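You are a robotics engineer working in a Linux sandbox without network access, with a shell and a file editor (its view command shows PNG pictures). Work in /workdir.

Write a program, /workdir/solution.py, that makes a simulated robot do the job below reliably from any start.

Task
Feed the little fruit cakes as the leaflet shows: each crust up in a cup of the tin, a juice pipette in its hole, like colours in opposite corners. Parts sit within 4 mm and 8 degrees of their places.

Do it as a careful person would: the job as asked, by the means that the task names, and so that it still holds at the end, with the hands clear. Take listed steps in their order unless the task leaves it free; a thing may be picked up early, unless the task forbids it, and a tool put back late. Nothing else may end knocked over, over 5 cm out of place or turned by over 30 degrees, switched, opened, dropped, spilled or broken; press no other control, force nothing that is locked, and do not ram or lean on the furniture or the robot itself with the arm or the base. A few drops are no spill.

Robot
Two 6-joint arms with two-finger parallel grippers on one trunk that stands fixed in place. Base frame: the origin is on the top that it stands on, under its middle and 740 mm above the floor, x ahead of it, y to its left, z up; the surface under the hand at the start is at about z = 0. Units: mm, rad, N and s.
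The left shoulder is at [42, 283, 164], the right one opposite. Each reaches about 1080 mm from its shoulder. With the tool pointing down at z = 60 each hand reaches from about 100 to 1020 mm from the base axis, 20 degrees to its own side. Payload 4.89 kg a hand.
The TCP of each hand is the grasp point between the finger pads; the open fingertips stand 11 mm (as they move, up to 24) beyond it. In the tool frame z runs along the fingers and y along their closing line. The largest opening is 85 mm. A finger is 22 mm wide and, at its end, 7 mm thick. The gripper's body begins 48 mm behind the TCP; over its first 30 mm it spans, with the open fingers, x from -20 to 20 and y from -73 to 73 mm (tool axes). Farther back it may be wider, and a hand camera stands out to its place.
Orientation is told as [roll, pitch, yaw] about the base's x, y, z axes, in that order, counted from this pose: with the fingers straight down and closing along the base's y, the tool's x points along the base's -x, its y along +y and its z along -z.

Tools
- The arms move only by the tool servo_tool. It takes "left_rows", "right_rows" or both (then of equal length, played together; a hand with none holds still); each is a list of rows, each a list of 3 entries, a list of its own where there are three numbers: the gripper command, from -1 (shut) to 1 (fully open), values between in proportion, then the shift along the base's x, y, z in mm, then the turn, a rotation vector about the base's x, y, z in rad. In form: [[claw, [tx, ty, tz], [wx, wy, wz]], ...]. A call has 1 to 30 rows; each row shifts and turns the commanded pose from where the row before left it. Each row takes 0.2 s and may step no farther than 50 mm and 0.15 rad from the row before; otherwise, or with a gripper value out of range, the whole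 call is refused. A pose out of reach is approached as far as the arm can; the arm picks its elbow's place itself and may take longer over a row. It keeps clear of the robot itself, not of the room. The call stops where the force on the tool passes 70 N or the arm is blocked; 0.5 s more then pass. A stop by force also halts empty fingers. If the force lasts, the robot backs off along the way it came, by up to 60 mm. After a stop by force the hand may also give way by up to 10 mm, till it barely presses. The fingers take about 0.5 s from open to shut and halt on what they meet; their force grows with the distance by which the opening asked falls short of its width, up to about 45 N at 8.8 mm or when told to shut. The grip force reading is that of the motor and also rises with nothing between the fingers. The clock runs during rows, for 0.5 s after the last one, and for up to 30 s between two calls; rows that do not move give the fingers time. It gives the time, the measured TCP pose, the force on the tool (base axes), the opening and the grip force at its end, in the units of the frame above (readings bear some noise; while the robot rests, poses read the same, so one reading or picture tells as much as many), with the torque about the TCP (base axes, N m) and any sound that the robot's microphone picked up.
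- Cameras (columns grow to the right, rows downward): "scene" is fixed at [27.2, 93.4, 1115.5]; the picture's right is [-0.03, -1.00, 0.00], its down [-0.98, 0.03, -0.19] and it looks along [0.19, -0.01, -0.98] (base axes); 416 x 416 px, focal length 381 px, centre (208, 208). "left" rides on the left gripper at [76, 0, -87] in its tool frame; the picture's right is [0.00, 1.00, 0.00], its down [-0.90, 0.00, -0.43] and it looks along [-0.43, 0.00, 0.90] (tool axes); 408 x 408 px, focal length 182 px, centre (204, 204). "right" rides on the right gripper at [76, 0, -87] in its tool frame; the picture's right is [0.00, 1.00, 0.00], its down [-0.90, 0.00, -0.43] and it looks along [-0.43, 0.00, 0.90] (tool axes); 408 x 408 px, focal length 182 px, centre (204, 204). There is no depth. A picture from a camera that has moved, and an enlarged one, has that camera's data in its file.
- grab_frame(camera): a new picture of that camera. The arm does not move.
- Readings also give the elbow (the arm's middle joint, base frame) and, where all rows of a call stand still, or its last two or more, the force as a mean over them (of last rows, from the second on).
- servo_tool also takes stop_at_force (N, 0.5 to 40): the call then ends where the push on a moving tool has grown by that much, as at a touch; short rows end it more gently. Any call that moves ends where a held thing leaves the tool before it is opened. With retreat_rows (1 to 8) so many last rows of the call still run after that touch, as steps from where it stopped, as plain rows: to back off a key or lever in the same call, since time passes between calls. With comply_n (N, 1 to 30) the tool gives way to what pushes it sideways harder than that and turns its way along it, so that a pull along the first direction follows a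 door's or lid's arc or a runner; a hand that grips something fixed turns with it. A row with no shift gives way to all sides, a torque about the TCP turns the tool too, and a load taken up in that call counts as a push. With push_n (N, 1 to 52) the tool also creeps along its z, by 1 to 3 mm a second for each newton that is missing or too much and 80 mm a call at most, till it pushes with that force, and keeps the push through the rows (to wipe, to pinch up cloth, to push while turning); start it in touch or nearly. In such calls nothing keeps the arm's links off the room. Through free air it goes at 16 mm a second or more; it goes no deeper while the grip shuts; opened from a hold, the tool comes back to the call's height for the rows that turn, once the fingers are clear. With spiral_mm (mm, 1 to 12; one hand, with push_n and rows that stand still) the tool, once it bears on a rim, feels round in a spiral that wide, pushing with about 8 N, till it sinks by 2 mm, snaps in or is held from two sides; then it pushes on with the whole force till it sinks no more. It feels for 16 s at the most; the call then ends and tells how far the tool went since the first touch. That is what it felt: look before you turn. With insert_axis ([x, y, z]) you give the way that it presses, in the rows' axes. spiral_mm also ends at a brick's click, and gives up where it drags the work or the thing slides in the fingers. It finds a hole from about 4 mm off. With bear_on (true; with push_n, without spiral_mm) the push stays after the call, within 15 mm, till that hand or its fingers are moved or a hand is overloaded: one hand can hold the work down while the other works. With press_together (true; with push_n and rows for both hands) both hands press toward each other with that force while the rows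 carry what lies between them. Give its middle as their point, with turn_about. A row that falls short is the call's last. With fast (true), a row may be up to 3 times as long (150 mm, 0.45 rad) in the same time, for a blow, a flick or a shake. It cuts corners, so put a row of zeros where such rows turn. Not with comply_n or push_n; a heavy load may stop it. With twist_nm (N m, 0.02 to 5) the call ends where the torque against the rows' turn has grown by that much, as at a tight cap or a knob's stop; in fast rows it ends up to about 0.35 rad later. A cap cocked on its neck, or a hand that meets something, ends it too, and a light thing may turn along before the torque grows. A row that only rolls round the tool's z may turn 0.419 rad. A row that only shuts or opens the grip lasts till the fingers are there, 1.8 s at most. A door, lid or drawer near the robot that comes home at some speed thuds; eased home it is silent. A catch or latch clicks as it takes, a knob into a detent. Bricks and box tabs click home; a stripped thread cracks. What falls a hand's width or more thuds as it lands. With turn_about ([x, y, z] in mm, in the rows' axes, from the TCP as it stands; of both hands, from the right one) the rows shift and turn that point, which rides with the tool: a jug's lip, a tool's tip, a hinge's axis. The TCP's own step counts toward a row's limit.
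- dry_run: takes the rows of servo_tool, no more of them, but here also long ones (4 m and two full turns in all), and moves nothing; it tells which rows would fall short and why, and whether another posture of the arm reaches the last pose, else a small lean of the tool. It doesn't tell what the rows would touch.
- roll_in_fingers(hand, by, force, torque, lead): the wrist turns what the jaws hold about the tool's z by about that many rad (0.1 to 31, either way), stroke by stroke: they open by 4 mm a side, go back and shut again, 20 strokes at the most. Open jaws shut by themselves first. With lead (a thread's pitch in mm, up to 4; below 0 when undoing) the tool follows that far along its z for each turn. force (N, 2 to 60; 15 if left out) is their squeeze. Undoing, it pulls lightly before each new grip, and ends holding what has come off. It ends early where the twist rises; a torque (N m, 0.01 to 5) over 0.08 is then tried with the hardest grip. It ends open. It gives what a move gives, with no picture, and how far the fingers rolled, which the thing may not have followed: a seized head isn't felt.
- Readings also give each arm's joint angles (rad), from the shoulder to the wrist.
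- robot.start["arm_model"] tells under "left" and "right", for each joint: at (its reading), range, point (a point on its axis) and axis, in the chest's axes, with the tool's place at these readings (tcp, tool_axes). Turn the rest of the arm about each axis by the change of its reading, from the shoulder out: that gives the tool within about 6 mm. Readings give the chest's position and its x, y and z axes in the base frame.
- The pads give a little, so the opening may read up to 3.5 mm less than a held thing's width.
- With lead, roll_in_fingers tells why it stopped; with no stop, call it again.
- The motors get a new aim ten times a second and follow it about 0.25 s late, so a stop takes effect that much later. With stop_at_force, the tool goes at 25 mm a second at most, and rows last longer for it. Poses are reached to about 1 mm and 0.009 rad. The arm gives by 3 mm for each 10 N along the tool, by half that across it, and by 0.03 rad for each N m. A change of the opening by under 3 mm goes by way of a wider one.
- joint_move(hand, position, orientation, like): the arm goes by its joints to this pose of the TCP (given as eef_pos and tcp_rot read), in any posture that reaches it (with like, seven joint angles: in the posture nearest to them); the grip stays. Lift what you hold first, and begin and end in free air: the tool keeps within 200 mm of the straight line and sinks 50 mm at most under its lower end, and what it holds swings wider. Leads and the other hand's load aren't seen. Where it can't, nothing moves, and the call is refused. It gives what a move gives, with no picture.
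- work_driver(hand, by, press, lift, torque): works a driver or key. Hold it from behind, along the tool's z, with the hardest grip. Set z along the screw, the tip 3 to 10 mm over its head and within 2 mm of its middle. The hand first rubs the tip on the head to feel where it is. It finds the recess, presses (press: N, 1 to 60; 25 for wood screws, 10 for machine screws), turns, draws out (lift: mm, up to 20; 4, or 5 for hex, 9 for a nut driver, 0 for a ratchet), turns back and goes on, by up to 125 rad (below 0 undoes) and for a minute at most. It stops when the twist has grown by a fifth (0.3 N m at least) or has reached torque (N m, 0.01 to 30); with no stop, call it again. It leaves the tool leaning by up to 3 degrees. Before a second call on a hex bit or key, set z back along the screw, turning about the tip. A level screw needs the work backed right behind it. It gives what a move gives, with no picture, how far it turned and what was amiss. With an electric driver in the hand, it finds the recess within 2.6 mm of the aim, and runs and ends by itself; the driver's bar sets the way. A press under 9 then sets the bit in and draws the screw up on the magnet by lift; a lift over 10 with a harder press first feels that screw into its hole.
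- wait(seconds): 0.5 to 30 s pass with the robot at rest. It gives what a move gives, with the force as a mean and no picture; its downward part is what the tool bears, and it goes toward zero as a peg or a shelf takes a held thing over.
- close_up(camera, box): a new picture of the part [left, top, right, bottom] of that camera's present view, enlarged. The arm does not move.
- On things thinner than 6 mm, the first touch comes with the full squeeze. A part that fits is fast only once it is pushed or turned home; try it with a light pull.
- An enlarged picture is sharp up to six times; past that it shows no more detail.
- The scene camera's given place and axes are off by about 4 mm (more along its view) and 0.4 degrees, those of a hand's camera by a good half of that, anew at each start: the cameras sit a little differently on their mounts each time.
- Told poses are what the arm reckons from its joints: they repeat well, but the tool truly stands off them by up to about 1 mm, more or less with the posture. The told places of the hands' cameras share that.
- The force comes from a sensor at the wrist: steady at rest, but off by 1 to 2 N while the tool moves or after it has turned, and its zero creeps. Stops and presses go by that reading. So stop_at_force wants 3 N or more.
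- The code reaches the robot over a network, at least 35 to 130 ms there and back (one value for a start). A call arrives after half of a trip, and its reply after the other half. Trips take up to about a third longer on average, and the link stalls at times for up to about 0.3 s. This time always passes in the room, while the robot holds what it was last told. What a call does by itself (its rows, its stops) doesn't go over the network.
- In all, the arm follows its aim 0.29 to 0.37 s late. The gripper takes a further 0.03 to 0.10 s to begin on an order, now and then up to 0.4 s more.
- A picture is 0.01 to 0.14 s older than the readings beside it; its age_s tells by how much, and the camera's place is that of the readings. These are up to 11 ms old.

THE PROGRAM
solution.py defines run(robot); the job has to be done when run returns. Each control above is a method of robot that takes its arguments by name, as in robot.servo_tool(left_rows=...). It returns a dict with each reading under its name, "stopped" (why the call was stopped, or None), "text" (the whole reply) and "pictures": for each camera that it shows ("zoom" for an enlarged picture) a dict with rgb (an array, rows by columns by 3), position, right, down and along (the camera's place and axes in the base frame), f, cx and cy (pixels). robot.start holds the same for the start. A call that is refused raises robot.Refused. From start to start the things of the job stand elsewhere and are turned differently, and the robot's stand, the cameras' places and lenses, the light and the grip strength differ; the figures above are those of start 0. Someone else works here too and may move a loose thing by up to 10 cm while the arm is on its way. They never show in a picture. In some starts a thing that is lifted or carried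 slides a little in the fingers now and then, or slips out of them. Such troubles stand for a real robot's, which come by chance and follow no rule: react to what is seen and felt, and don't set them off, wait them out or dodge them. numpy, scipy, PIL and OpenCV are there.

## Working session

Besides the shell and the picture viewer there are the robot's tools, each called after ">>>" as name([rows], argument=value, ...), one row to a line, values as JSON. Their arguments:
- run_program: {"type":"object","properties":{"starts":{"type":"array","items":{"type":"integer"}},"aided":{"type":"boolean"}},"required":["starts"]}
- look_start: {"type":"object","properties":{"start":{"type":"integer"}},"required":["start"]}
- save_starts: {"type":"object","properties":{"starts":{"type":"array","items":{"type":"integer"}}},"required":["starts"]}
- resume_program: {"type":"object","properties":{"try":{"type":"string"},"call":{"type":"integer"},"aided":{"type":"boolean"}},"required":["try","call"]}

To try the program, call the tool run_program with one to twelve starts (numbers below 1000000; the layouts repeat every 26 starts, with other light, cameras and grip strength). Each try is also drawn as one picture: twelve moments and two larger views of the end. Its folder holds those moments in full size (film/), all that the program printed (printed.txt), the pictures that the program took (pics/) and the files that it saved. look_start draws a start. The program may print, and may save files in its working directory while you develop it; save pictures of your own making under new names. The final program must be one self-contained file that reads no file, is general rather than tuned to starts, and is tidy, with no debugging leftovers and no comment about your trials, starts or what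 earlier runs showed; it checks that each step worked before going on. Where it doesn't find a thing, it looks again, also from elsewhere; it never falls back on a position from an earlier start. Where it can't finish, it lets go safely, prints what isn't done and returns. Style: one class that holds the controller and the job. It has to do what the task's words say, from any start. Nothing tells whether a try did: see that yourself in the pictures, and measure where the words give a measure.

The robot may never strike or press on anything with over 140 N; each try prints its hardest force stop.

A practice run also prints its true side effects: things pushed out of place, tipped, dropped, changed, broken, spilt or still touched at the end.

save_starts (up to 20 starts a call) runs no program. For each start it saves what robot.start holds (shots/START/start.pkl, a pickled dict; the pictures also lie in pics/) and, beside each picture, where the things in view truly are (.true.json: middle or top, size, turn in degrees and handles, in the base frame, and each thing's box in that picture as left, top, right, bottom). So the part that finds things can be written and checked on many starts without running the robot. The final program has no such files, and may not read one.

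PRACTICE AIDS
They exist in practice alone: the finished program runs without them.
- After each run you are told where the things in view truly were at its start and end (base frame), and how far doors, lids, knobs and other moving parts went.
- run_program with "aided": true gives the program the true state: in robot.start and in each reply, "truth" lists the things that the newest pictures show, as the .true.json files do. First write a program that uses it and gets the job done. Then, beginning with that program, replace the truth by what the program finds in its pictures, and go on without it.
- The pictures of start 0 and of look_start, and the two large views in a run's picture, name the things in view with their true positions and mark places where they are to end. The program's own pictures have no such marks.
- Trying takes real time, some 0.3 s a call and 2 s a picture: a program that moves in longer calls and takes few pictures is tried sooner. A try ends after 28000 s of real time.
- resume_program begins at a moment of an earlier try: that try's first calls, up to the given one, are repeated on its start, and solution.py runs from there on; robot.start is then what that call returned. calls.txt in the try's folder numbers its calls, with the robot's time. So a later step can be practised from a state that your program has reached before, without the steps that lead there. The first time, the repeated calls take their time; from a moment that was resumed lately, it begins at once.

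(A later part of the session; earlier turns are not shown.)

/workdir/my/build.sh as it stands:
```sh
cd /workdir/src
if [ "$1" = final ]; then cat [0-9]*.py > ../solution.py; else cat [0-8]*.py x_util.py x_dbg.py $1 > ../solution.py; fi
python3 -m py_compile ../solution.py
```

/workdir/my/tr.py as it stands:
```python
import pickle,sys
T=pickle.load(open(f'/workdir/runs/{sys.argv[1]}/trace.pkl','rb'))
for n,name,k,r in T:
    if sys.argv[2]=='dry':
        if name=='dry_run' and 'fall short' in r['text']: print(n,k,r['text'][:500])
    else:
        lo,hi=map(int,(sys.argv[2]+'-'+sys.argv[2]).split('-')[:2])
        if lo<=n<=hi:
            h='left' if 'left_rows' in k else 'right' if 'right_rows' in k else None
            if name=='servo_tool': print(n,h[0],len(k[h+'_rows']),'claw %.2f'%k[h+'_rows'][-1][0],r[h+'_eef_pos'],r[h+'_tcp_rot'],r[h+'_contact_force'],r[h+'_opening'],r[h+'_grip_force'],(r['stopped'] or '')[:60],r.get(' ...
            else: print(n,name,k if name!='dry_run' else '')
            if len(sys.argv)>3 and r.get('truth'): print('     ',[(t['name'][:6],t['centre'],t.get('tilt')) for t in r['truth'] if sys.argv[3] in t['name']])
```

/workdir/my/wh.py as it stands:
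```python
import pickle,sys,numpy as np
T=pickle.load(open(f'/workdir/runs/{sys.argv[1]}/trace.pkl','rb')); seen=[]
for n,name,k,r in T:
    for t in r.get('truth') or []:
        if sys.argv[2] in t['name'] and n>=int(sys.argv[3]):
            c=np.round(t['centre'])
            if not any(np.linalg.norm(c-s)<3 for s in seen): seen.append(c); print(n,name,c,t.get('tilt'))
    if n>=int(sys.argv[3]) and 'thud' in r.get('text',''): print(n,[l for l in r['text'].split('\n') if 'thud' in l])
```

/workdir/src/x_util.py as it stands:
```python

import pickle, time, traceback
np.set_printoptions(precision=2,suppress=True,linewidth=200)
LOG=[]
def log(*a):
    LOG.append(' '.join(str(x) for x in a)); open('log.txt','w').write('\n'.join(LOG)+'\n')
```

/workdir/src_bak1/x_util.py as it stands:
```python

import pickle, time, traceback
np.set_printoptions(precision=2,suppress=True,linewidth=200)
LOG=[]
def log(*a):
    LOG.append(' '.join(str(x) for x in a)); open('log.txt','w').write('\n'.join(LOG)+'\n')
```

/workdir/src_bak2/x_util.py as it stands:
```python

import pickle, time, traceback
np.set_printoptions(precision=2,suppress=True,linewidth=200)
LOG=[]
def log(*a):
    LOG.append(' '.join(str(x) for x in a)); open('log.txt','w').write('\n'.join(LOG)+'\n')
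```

>>> run_program(starts=[520016,520017,520018,520019,520020,520021,520022,520023,520024,520025])

```text
start 520016: the program ran to its end; ended at 373 s after 250 calls; force stops 0; side effects: none; picture: runs/028_start520016/film.png
truly, at the start (base frame, mm): four cup tin middle [244.0, 71.0, 14.0], turned 81.0 degrees; little fruit cake middle [421.0, 209.0, 43.0], turned -175.0 degrees; little fruit cake middle [178.0, 211.0, 25.0], turned 178.0 degrees; little fruit cake middle [305.0, 224.0, 43.0], turned -73.0 degrees; little fruit cake middle [393.0, 116.0, 25.0], turned -60.0 degrees; cake feeding leaflet middle [593.0, 157.0, 133.0], turned -97.0 degrees; cooling board middle [332.0, 286.0, 9.0], turned -89.0 degrees; pipette rack middle [346.0, -104.0, 15.0], turned -114.0 degrees
truly, at the end (base frame, mm): four cup tin middle [244.0, 71.0, 14.0], turned 81.0 degrees; little fruit cake middle [196.0, 35.0, 27.0], turned 140.0 degrees; apple juice pipette middle [210.0, 120.0, 55.0], turned -100.0 degrees; little fruit cake middle [210.0, 119.0, 27.0], turned 178.0 degrees; grape juice pipette middle [293.0, 104.0, 55.0], turned -103.0 degrees; little fruit cake middle [293.0, 105.0, 27.0], turned -88.0 degrees; apple juice pipette middle [281.0, 22.0, 55.0], turned -106.0 degrees; little fruit cake middle [280.0, 22.0, 27.0], turned -76.0 degrees; grape juice pipette middle [197.0, 35.0, 55.0], turned -114.0 degrees
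Done: four cakes in the tin, each with its pipette.

start 520017: the program ran to its end; ended at 472 s after 301 calls; force stops 0; side effects: none; picture: runs/028_start520017/film.png
truly, at the start (base frame, mm): four cup tin middle [326.0, 71.0, 14.0], turned 94.0 degrees; apple juice pipette middle [205.0, -127.0, 37.0], turned -75.0 degrees; little fruit cake middle [243.0, 214.0, 33.0], turned 89.0 degrees; grape juice pipette middle [248.0, -115.0, 37.0], turned -75.0 degrees; little fruit cake middle [389.0, 276.0, 43.0], turned 81.0 degrees; apple juice pipette middle [332.0, -90.0, 37.0], turned -75.0 degrees; little fruit cake middle [366.0, 436.0, 25.0], turned 20.0 degrees; grape juice pipette middle [290.0, -103.0, 37.0], turned -75.0 degrees; cake feeding leaflet middle [594.0, 131.0, 133.0], turned -88.0 degrees; cooling board middle [337.0, 304.0, 9.0], turned -73.0 degrees
truly, at the end (base frame, mm): four cup tin middle [326.0, 71.0, 14.0], turned 94.0 degrees; little fruit cake middle [287.0, 25.0, 27.0], turned 61.0 degrees; apple juice pipette middle [373.0, 30.0, 55.0], turned -45.0 degrees; little fruit cake middle [372.0, 31.0, 27.0], turned 161.0 degrees; grape juice pipette middle [287.0, 26.0, 55.0], turned -31.0 degrees; little fruit cake middle [365.0, 113.0, 27.0], turned 48.0 degrees; apple juice pipette middle [282.0, 110.0, 55.0], turned -60.0 degrees; little fruit cake middle [282.0, 110.0, 27.0], turned -40.0 degrees; grape juice pipette middle [365.0, 114.0, 55.0], turned -44.0 degrees
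Looking again: no cake shows where it was put.
Done: four cakes in the tin, each with its pipette.

start 520018: the program ran to its end; ended at 437 s after 278 calls; force stops 0; side effects: none; picture: runs/028_start520018/film.png
truly, at the start (base frame, mm): four cup tin middle [187.0, 76.0, 14.0], turned -79.0 degrees; little fruit cake middle [438.0, 347.0, 26.0], turned 96.0 degrees; apple juice pipette middle [224.0, -124.0, 37.0], turned -71.0 degrees; little fruit cake middle [368.0, 155.0, 25.0], turned 91.0 degrees; grape juice pipette middle [265.0, -109.0, 37.0], turned -71.0 degrees; little fruit cake middle [228.0, 412.0, 25.0], turned 32.0 degrees; apple juice pipette middle [348.0, -79.0, 37.0], turned -71.0 degrees; little fruit cake middle [172.0, 321.0, 25.0], turned 135.0 degrees; grape juice pipette middle [307.0, -95.0, 37.0], turned -71.0 degrees; cake feeding leaflet middle [568.0, 238.0, 133.0], turned -87.0 degrees; cooling board middle [315.0, 285.0, 9.0], turned -90.0 degrees; pipette rack middle [287.0, -101.0, 15.0], turned -71.0 degrees
truly, at the end (base frame, mm): four cup tin middle [187.0, 76.0, 14.0], turned -79.0 degrees; little fruit cake middle [137.0, 108.0, 27.0], turned 24.0 degrees; apple juice pipette middle [137.0, 109.0, 55.0], turned -56.0 degrees; little fruit cake middle [236.0, 43.0, 27.0], turned 61.0 degrees; grape juice pipette middle [154.0, 26.0, 55.0], turned -71.0 degrees; little fruit cake middle [154.0, 26.0, 27.0], turned 92.0 degrees; apple juice pipette middle [235.0, 44.0, 55.0], turned -72.0 degrees; little fruit cake middle [220.0, 124.0, 27.0], turned 134.0 degrees; grape juice pipette middle [219.0, 125.0, 55.0], turned -45.0 degrees
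Done: four cakes in the tin, each with its pipette.

start 520019: the program ran to its end; ended at 915 s after 679 calls; force stops 0; side effects: feed cake0 on the floor; picture: runs/028_start520019/film.png
truly, at the start (base frame, mm): four cup tin middle [265.0, 25.0, 14.0], turned -90.0 degrees; little fruit cake middle [145.0, 212.0, 25.0], turned -57.0 degrees; apple juice pipette middle [157.0, -184.0, 37.0], turned -62.0 degrees; little fruit cake middle [107.0, 61.0, 25.0], turned -24.0 degrees; grape juice pipette middle [196.0, -163.0, 37.0], turned -62.0 degrees; little fruit cake middle [347.0, 361.0, 25.0], turned -170.0 degrees; apple juice pipette middle [273.0, -120.0, 37.0], turned -62.0 degrees; little fruit cake middle [268.0, 164.0, 43.0], turned -128.0 degrees; grape juice pipette middle [235.0, -142.0, 37.0], turned -62.0 degrees; cake feeding leaflet middle [500.0, 172.0, 133.0], turned -89.0 degrees; pipette rack middle [216.0, -152.0, 15.0], turned -62.0 degrees; cooling board middle [265.0, 235.0, 9.0], turned -90.0 degrees
truly, at the end (base frame, mm): four cup tin middle [265.0, 25.0, 14.0], turned -90.0 degrees; apple juice pipette middle [157.0, -184.0, 37.0], turned -62.0 degrees; little fruit cake middle [307.0, -17.0, 27.0], turned -10.0 degrees; grape juice pipette middle [196.0, -163.0, 37.0], turned -62.0 degrees; little fruit cake middle [222.0, -18.0, 27.0], turned 131.0 degrees; apple juice pipette middle [273.0, -120.0, 37.0], turned -62.0 degrees; little fruit cake middle [307.0, 68.0, 27.0], turned -143.0 degrees; grape juice pipette middle [235.0, -142.0, 37.0], turned -62.0 degrees
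Looking again: the cake slipped out of the fingers.
Looking again: no loose cake is in sight.
Looking again: no loose cake is in sight.
Looking again: no loose cake is in sight.
Looking again: no loose cake is in sight.
Looking again: no loose cake is in sight.
Not done: the cake in the near left cup, the apple pipette in the near left cup, the apple pipette in the far right cup, the grape pipette in the far left cup, the grape pipette in the near right cup.

start 520020: the program ran to its end; ended at 427 s after 273 calls; force stops 0; side effects: none; picture: runs/028_start520020/film.png
truly, at the start (base frame, mm): four cup tin middle [315.0, 75.0, 14.0], turned -90.0 degrees; little fruit cake middle [357.0, 421.0, 25.0], turned -59.0 degrees; apple juice pipette middle [297.0, -87.0, 37.0], turned -105.0 degrees; little fruit cake middle [365.0, 232.0, 43.0], turned 61.0 degrees; grape juice pipette middle [340.0, -98.0, 37.0], turned -105.0 degrees; apple juice pipette middle [426.0, -119.0, 37.0], turned -105.0 degrees; little fruit cake middle [443.0, 278.0, 26.0], turned -103.0 degrees; grape juice pipette middle [383.0, -109.0, 37.0], turned -105.0 degrees; cake feeding leaflet middle [609.0, 46.0, 133.0], turned -89.0 degrees; cooling board middle [299.0, 272.0, 9.0], turned -86.0 degrees; pipette rack middle [362.0, -103.0, 15.0], turned -105.0 degrees
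truly, at the end (base frame, mm): four cup tin middle [315.0, 75.0, 14.0], turned -90.0 degrees; little fruit cake middle [272.0, 31.0, 27.0], turned -135.0 degrees; apple juice pipette middle [274.0, 116.0, 55.0], turned -75.0 degrees; little fruit cake middle [357.0, 117.0, 27.0], turned 46.0 degrees; grape juice pipette middle [358.0, 118.0, 55.0], turned -90.0 degrees; little fruit cake middle [358.0, 32.0, 27.0], turned -11.0 degrees; apple juice pipette middle [358.0, 32.0, 55.0], turned -90.0 degrees; little fruit cake middle [273.0, 116.0, 27.0], turned 54.0 degrees; grape juice pipette middle [273.0, 30.0, 55.0], turned -105.0 degrees
Done: four cakes in the tin, each with its pipette.

start 520021: the program ran to its end; ended at 432 s after 293 calls; force stops 0; side effects: none; picture: runs/028_start520021/film.png
truly, at the start (base frame, mm): four cup tin middle [300.0, 119.0, 14.0], turned -91.0 degrees; little fruit cake middle [251.0, 396.0, 43.0], turned 35.0 degrees; apple juice pipette middle [250.0, -19.0, 37.0], turned -116.0 degrees; little fruit cake middle [334.0, 349.0, 43.0], turned -110.0 degrees; grape juice pipette middle [290.0, -39.0, 37.0], turned -116.0 degrees; little fruit cake middle [115.0, 101.0, 25.0], turned 151.0 degrees; apple juice pipette middle [369.0, -77.0, 37.0], turned -116.0 degrees; little fruit cake middle [133.0, 262.0, 25.0], turned -58.0 degrees; grape juice pipette middle [329.0, -58.0, 37.0], turned -116.0 degrees; cake feeding leaflet middle [526.0, 133.0, 133.0], turned -86.0 degrees; pipette rack middle [310.0, -48.0, 15.0], turned -116.0 degrees; cooling board middle [279.0, 323.0, 9.0], turned -94.0 degrees
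truly, at the end (base frame, mm): four cup tin middle [300.0, 119.0, 14.0], turned -91.0 degrees; little fruit cake middle [258.0, 78.0, 27.0], turned 124.0 degrees; apple juice pipette middle [259.0, 162.0, 55.0], turned -87.0 degrees; little fruit cake middle [342.0, 160.0, 27.0], turned -135.0 degrees; grape juice pipette middle [342.0, 161.0, 55.0], turned -87.0 degrees; little fruit cake middle [341.0, 75.0, 27.0], turned 166.0 degrees; apple juice pipette middle [341.0, 75.0, 55.0], turned -102.0 degrees; little fruit cake middle [258.0, 162.0, 27.0], turned -84.0 degrees; grape juice pipette middle [258.0, 78.0, 55.0], turned -103.0 degrees
Looking again: the cake has moved.
Done: four cakes in the tin, each with its pipette.

start 520022: the program ran to its end; ended at 578 s after 363 calls; force stops 0; side effects: none; picture: runs/028_start520022/film.png
truly, at the start (base frame, mm): four cup tin middle [270.0, 165.0, 14.0], turned -85.0 degrees; little fruit cake middle [187.0, 581.0, 26.0], turned -135.0 degrees; apple juice pipette middle [186.0, 7.0, 37.0], turned -101.0 degrees; little fruit cake middle [137.0, 316.0, 25.0], turned 173.0 degrees; grape juice pipette middle [230.0, -1.0, 37.0], turned -101.0 degrees; little fruit cake middle [121.0, 215.0, 25.0], turned -98.0 degrees; apple juice pipette middle [317.0, -17.0, 37.0], turned -101.0 degrees; little fruit cake middle [343.0, 464.0, 43.0], turned 54.0 degrees; grape juice pipette middle [273.0, -9.0, 37.0], turned -101.0 degrees; cake feeding leaflet middle [546.0, 205.0, 133.0], turned -88.0 degrees; cooling board middle [286.0, 402.0, 9.0], turned -92.0 degrees
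truly, at the end (base frame, mm): four cup tin middle [270.0, 165.0, 14.0], turned -85.0 degrees; little fruit cake middle [223.0, 202.0, 27.0], turned -18.0 degrees; apple juice pipette middle [223.0, 202.0, 55.0], turned -71.0 degrees; little fruit cake middle [317.0, 128.0, 27.0], turned -142.0 degrees; grape juice pipette middle [232.0, 119.0, 55.0], turned -86.0 degrees; little fruit cake middle [308.0, 210.0, 27.0], turned -128.0 degrees; apple juice pipette middle [317.0, 129.0, 55.0], turned -86.0 degrees; little fruit cake middle [232.0, 119.0, 27.0], turned -22.0 degrees; grape juice pipette middle [309.0, 210.0, 55.0], turned -70.0 degrees
Looking again: the cake has moved.
Done: four cakes in the tin, each with its pipette.

start 520023: the program ran to its end; ended at 433 s after 275 calls; force stops 0; side effects: none; picture: runs/028_start520023/film.png
truly, at the start (base frame, mm): four cup tin middle [310.0, 62.0, 14.0], turned -92.0 degrees; little fruit cake middle [171.0, 228.0, 25.0], turned 146.0 degrees; apple juice pipette middle [275.0, -98.0, 37.0], turned -104.0 degrees; little fruit cake middle [378.0, 230.0, 43.0], turned 23.0 degrees; grape juice pipette middle [318.0, -109.0, 37.0], turned -104.0 degrees; little fruit cake middle [271.0, 456.0, 26.0], turned 22.0 degrees; apple juice pipette middle [404.0, -129.0, 37.0], turned -104.0 degrees; little fruit cake middle [373.0, 395.0, 25.0], turned 101.0 degrees; grape juice pipette middle [361.0, -119.0, 37.0], turned -104.0 degrees; cake feeding leaflet middle [576.0, 20.0, 133.0], turned -94.0 degrees; cooling board middle [332.0, 279.0, 9.0], turned -98.0 degrees; pipette rack middle [340.0, -114.0, 15.0], turned -104.0 degrees
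truly, at the end (base frame, mm): four cup tin middle [310.0, 62.0, 14.0], turned -92.0 degrees; little fruit cake middle [350.0, 18.0, 27.0], turned 74.0 degrees; apple juice pipette middle [268.0, 105.0, 55.0], turned -90.0 degrees; little fruit cake middle [354.0, 102.0, 27.0], turned 7.0 degrees; grape juice pipette middle [354.0, 102.0, 55.0], turned -75.0 degrees; little fruit cake middle [268.0, 105.0, 27.0], turned 95.0 degrees; apple juice pipette middle [350.0, 18.0, 55.0], turned -104.0 degrees; little fruit cake middle [267.0, 20.0, 27.0], turned 41.0 degrees; grape juice pipette middle [267.0, 20.0, 55.0], turned -104.0 degrees
Done: four cakes in the tin, each with its pipette.

start 520024: the program ran to its end; ended at 400 s after 253 calls; force stops 0; side effects: none; picture: runs/028_start520024/film.png
truly, at the start (base frame, mm): four cup tin middle [320.0, 74.0, 14.0], turned -78.0 degrees; little fruit cake middle [266.0, 330.0, 43.0], turned -7.0 degrees; apple juice pipette middle [243.0, -112.0, 37.0], turned -75.0 degrees; little fruit cake middle [416.0, 336.0, 43.0], turned -100.0 degrees; grape juice pipette middle [285.0, -101.0, 37.0], turned -75.0 degrees; apple juice pipette middle [370.0, -77.0, 37.0], turned -75.0 degrees; little fruit cake middle [316.0, 436.0, 25.0], turned 178.0 degrees; grape juice pipette middle [328.0, -90.0, 37.0], turned -75.0 degrees; cake feeding leaflet middle [606.0, 89.0, 133.0], turned -89.0 degrees; cooling board middle [327.0, 308.0, 9.0], turned -103.0 degrees
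truly, at the end (base frame, mm): four cup tin middle [320.0, 74.0, 14.0], turned -78.0 degrees; little fruit cake middle [287.0, 23.0, 27.0], turned -66.0 degrees; apple juice pipette middle [369.0, 41.0, 55.0], turned -46.0 degrees; little fruit cake middle [352.0, 124.0, 27.0], turned -131.0 degrees; grape juice pipette middle [288.0, 23.0, 55.0], turned -61.0 degrees; little fruit cake middle [370.0, 41.0, 27.0], turned 159.0 degrees; apple juice pipette middle [270.0, 106.0, 55.0], turned -60.0 degrees; little fruit cake middle [270.0, 106.0, 27.0], turned 103.0 degrees; grape juice pipette middle [353.0, 123.0, 55.0], turned -45.0 degrees
Done: four cakes in the tin, each with its pipette.

start 520025: the program ran to its end; ended at 437 s after 292 calls; force stops 0; side effects: none; picture: runs/028_start520025/film.png
truly, at the start (base frame, mm): four cup tin middle [283.0, 63.0, 14.0], turned -93.0 degrees; little fruit cake middle [216.0, 347.0, 43.0], turned 55.0 degrees; apple juice pipette middle [202.0, -80.0, 37.0], turned -89.0 degrees; little fruit cake middle [113.0, -22.0, 25.0], turned -49.0 degrees; grape juice pipette middle [246.0, -79.0, 37.0], turned -89.0 degrees; little fruit cake middle [107.0, 220.0, 25.0], turned -111.0 degrees; apple juice pipette middle [335.0, -77.0, 37.0], turned -89.0 degrees; little fruit cake middle [357.0, 324.0, 43.0], turned 89.0 degrees; grape juice pipette middle [290.0, -79.0, 37.0], turned -89.0 degrees; cake feeding leaflet middle [512.0, 106.0, 133.0], turned -94.0 degrees; cooling board middle [272.0, 279.0, 9.0], turned -96.0 degrees; pipette rack middle [269.0, -79.0, 15.0], turned -89.0 degrees
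truly, at the end (base frame, mm): four cup tin middle [283.0, 63.0, 14.0], turned -93.0 degrees; little fruit cake middle [244.0, 105.0, 27.0], turned 10.0 degrees; apple juice pipette middle [243.0, 105.0, 55.0], turned -75.0 degrees; little fruit cake middle [323.0, 17.0, 27.0], turned -18.0 degrees; grape juice pipette middle [239.0, 22.0, 55.0], turned -74.0 degrees; little fruit cake middle [239.0, 22.0, 27.0], turned 174.0 degrees; apple juice pipette middle [323.0, 17.0, 55.0], turned -90.0 degrees; little fruit cake middle [329.0, 103.0, 27.0], turned 74.0 degrees; grape juice pipette middle [329.0, 102.0, 55.0], turned -74.0 degrees
Looking again: the cake has moved.
Done: four cakes in the tin, each with its pipette.
```

```bash
cd /workdir && cp solution.py my/final_v1.py; grep -n -i "left the tool\|thud\|stop" runs/028_start520019/calls.txt | head -8 | cut -c1-300; sed -n 74,92p runs/028_start520019/calls.txt | cut -c1-260
```

```text
74 114.6 s servo_tool
75 114.6 s dry_run
76 114.7 s close_up
77 116.6 s servo_tool
78 116.7 s close_up
79 120.0 s servo_tool
80 121.5 s servo_tool
81 124.1 s servo_tool
82 126.7 s servo_tool
83 126.7 s dry_run
84 126.8 s grab_frame
85 128.9 s servo_tool
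86 129.0 s close_up
87 130.5 s servo_tool
88 130.5 s close_up
89 134.9 s servo_tool
90 136.4 s servo_tool
91 139.1 s servo_tool
92 140.4 s servo_tool
```

View /workdir/runs/028_start520019/film.png

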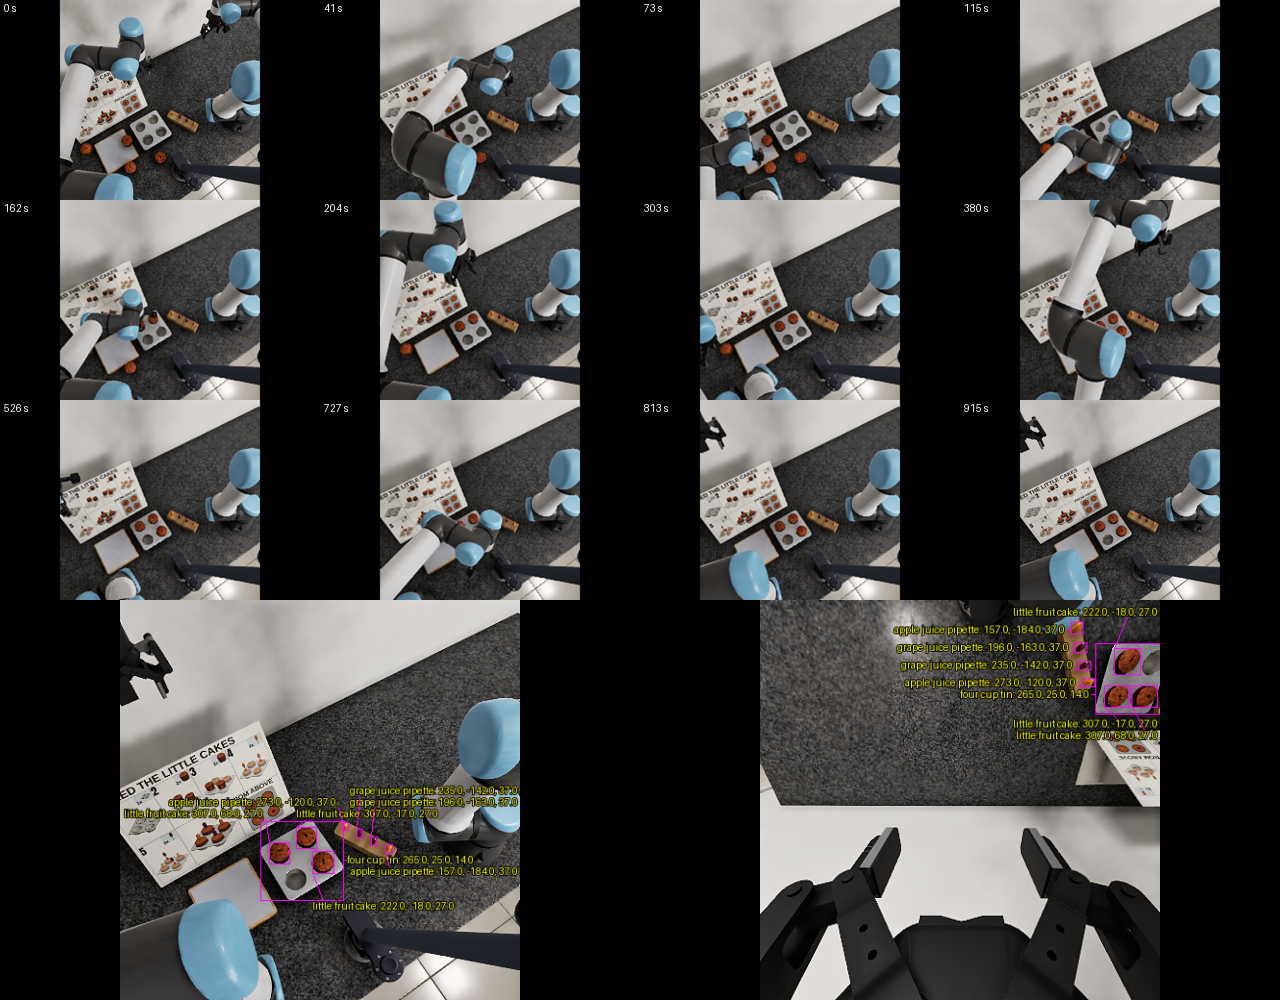

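```bash
cd /workdir && cat > src/h3.py <<'EOF'
def hook(c):
    globals()['PATIENCE']=0
EOF
bash my/build.sh h3.py
```

```text
(no output)
```

>>> run_program(starts=[520019], aided=true)

```text
start 520019: the program ran to its end; ended at 215 s after 142 calls; force stops 0; side effects: none; picture: runs/029_start520019/film.png
truly, at the start (base frame, mm): four cup tin middle [265.0, 25.0, 14.0], turned -90.0 degrees; little fruit cake middle [145.0, 212.0, 25.0], turned -57.0 degrees; apple juice pipette middle [157.0, -184.0, 37.0], turned -62.0 degrees; little fruit cake middle [107.0, 61.0, 25.0], turned -24.0 degrees; grape juice pipette middle [196.0, -163.0, 37.0], turned -62.0 degrees; little fruit cake middle [347.0, 361.0, 25.0], turned -170.0 degrees; apple juice pipette middle [273.0, -120.0, 37.0], turned -62.0 degrees; little fruit cake middle [268.0, 164.0, 43.0], turned -128.0 degrees; grape juice pipette middle [235.0, -142.0, 37.0], turned -62.0 degrees; cake feeding leaflet middle [500.0, 172.0, 133.0], turned -89.0 degrees; pipette rack middle [216.0, -152.0, 15.0], turned -62.0 degrees; cooling board middle [265.0, 235.0, 9.0], turned -90.0 degrees
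truly, at the end (base frame, mm): four cup tin middle [265.0, 25.0, 14.0], turned -90.0 degrees; little fruit cake middle [222.0, -18.0, 27.0], turned 3.0 degrees; apple juice pipette middle [157.0, -184.0, 37.0], turned -62.0 degrees; little fruit cake middle [308.0, -17.0, 27.0], turned -6.0 degrees; grape juice pipette middle [196.0, -163.0, 37.0], turned -62.0 degrees; little fruit cake middle [355.0, 459.0, 25.0], turned -170.0 degrees; apple juice pipette middle [273.0, -120.0, 37.0], turned -62.0 degrees; little fruit cake middle [306.0, 68.0, 27.0], turned -147.0 degrees; grape juice pipette middle [235.0, -142.0, 37.0], turned -62.0 degrees
Looking again: the cake has moved.
Not done: the cake in the near left cup, the apple pipette in the near left cup,
```

```bash
cd /workdir && cp my/final_v1.py solution.py; my/lg 029_start520019 170 | tail -12; cd my; n=$(grep -o '^#[0-9]* !! Looking' ../runs/029_start520019/log.txt | head -1 | grep -o '[0-9]*'); python3 wh.py 029_start520019 "fruit cake" $((n-3)); python3 tr.py 029_start520019 $((n-3))-$((n+2)) | cut -c1-260
```

```text
#119 confirm [left cake(145.0 211.8 24.6|-.00 .00 1.00 q0.94)] -> True q0.94
#122 place [<l lean14 grip15[-4  0 24] cake(223.2 -17.4 27.0|.00 .00 1.00) op75 c272>]
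#127 load cake(-2.7 -.7 24.3|.27 .00 -.96) q0.66 true [-3.02 -.4  23.82] tilt 0/0
#129 load cake(-3.0 -.4 24.2|.27 .00 -.96) q0.69 true [-3.04  .29 23.95] tilt 0/0
   #130 STOP touch [225.1, -15.8, 51.4]
#134 confirm [left cake(222.1 -17.8 27.0|-.00 -.00 1.00 q0.83)] -> True q0.83
#136 pick [<l lean0 grip0[ 0  0 25] cake(346.8 360.4 24.5|-.00 -.00 1.00 q0.89) op75 c123>]
#137 confirm [left cake(346.9 360.9 24.5|.00 -.00 1.00 q0.95)] -> True q0.95
#139 confirm [left cake(346.9 360.9 24.5|.00 -.00 1.00 q0.95)] -> False q0.00
#139 !! Looking again: the cake has moved.
#142 !! Not done: the cake in the near left cup, the apple pipette in the near left cup, the apple pipette in the far right cup, the grape pipette in the far left cup, th
cpu 24.593621847
136 dry_run [222. -18.  27.] 0
136 dry_run [308. -17.  27.] 0
136 dry_run [347. 361.  25.] 0
136 dry_run [306.  68.  27.] 0
138 servo_tool [355. 459.  25.] 0
136 dry_run 
137 close_up {'camera': 'left', 'box': [165, 141, 243, 219]}
138 l 6 claw 0.76 [346.4, 360.4, 99.4] [-0.005, -0.007, 1.571] [1.4, 1.4, -1.8] 75.1 0.0  
139 close_up {'camera': 'left', 'box': [153, 151, 257, 255]}
140 l 6 claw 0.76 [346.5, 359.9, 162.5] [-0.005, -0.007, 1.571] [1.4, 1.9, -2.6] 75.1 0.1  
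141 l 3 claw 1.00 [346.5, 360.0, 162.4] [-0.005, -0.007, 1.571] [1.1, 1.9, -2.5] 85.2 0.1  
```

```bash
cd /workdir && sed -n 112,132p runs/028_start520019/calls.txt | tr '\n' ';'; ls runs/028_start520019/pics | sed -n 95,135p | grep png | tr '\n' ' '; ls runs/028_start520019/pics | wc -l; for r in 023_start52 025_start75 025_start77; do grep -h -B3 -A3 "left the tool" runs/$r/log.txt | grep -v "confirm\|fit_box\|survey" | cut -c1-170; grep -h -A60 "left the tool" runs/$r/log.txt | grep -m1 recognise | cut -c1-150; done
```

```text
112 167.3 s servo_tool;113 170.0 s servo_tool;114 171.3 s servo_tool;115 171.4 s close_up;116 175.4 s servo_tool;117 175.5 s dry_run;118 175.5 s close_up;119 177.4 s servo_tool;120 177.5 s close_up;121 180.9 s servo_tool;122 182.5 s servo_tool;123 185.0 s servo_tool;124 186.4 s servo_tool;125 189.7 s servo_tool;126 189.8 s grab_frame;127 189.9 s close_up;128 189.9 s close_up;129 193.6 s servo_tool;130 193.7 s grab_frame;131 193.8 s close_up;132 193.8 s close_up;101_left.png 104_zoom.png 106_zoom.png 112_zoom.png 115_zoom.png 118_zoom.png 125_left.png 127_zoom.png 130_zoom.png 138_zoom.png 141_zoom.png 143_zoom.png 150_left.png 151_zoom.png 152_zoom.png 155_left.png 156_zoom.png 157_zoom.png 159_left.png 160_zoom.png 910
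#76 t122 pick [<l lean0 grip0[ 0  0 25] cake(175.9 153.2 24.5|0.00 0.00 1.00 q0.90) op75 c115>]
   #82 STOP row 8 (left hand): the held thing left the tool; the comman [175.3, 154.0, 129.9]
#82 !! Looking again: the cake slipped out of the fingers.
#116 t172   recognise [cake [] [175. 157.  25.]] -> cake(174.0 154.5 25.1|0.01 0.00 1.00 q0.83) 
#141 t226 pick [<l lean15 grip90[-2  0  7] cake(270.2 455.2 26.0|-0.43 0.90 0.07 q0.89) op75 c378>]
   #147 STOP row 10 (left hand): the held thing left the tool; the comma [297.0, 469.8, 139.6]
#147 !! Looking again: the cake slipped out of the fingers.
#181 t279   recognise [cake [] [259. 499.  25.]] -> cake(258.1 497.0 24.5|0.00 0.00 1.00 q0.90) 
#81 t129 place [<l lean0 grip0[ 0  0 25] cake(322.8 17.9 27.0|0.00 0.00 1.00) op75 c122>]
   #82 STOP row 11 (left hand): the held thing left the tool; the comma [303.9, 32.9, 177.8]
#82 !! Looking again: the cake slipped out of the fingers.
#115 t173   recognise [cake [] [268. -38.  45.]] -> cake(269.4 -38.0 48.0|0.01 -0.72 -0.70 q0.83) 
```

```bash
cd /workdir && python3 - <<'EOF'
import cv2,numpy as np
d='runs/028_start520019/pics/'
ims=[]
for n in ['141_zoom','143_zoom','150_left','155_left','159_left','160_zoom']:
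    im=cv2.resize(cv2.imread(d+n+'.png'),(400,400)); cv2.putText(im,n,(4,16),0,.5,(0,255,255),1); ims.append(im)
cv2.imwrite('/tmp/b.png',np.vstack([np.hstack(ims[:3]),np.hstack(ims[3:])]))
EOF
```

```text
(no output)
```

View /tmp/b.png

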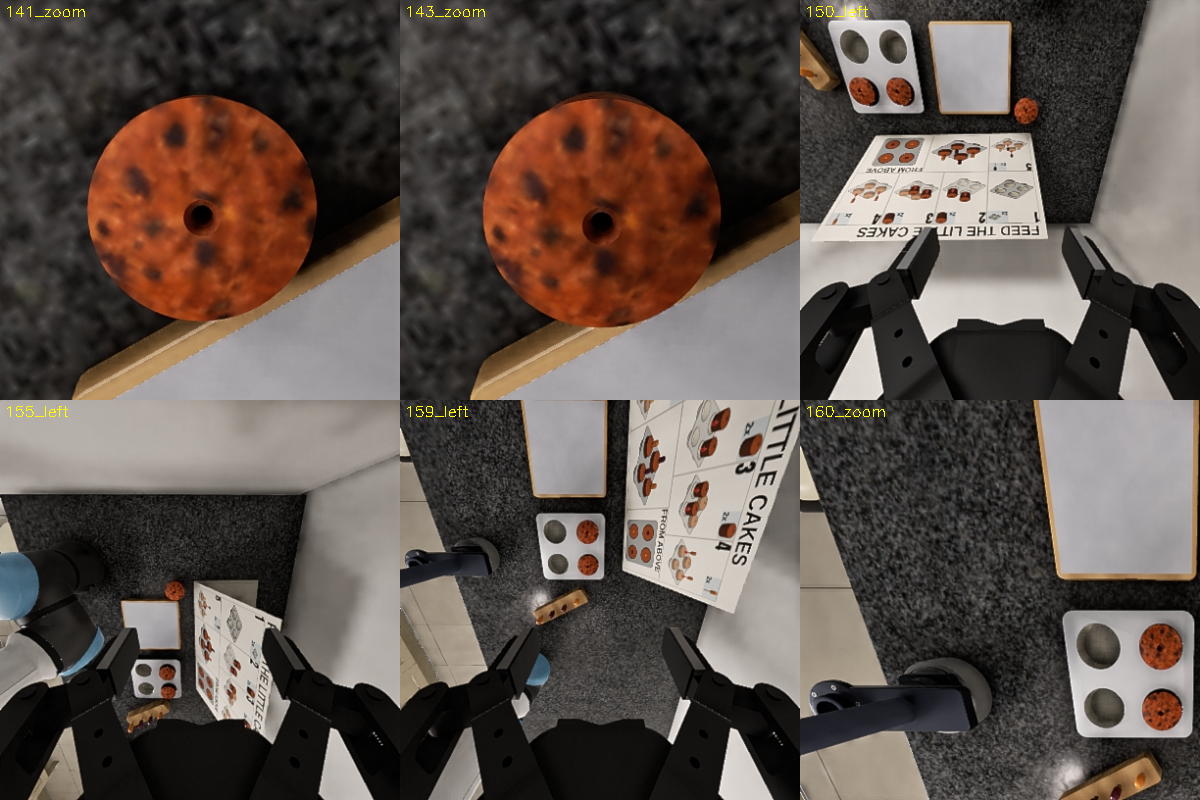

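```bash
cd /workdir && bash my/build.sh final && md5sum solution.py my/final_v1.py
```

```text
34e38c3a7d8095a03ce37c2e11fda908  solution.py
34e38c3a7d8095a03ce37c2e11fda908  my/final_v1.py
```

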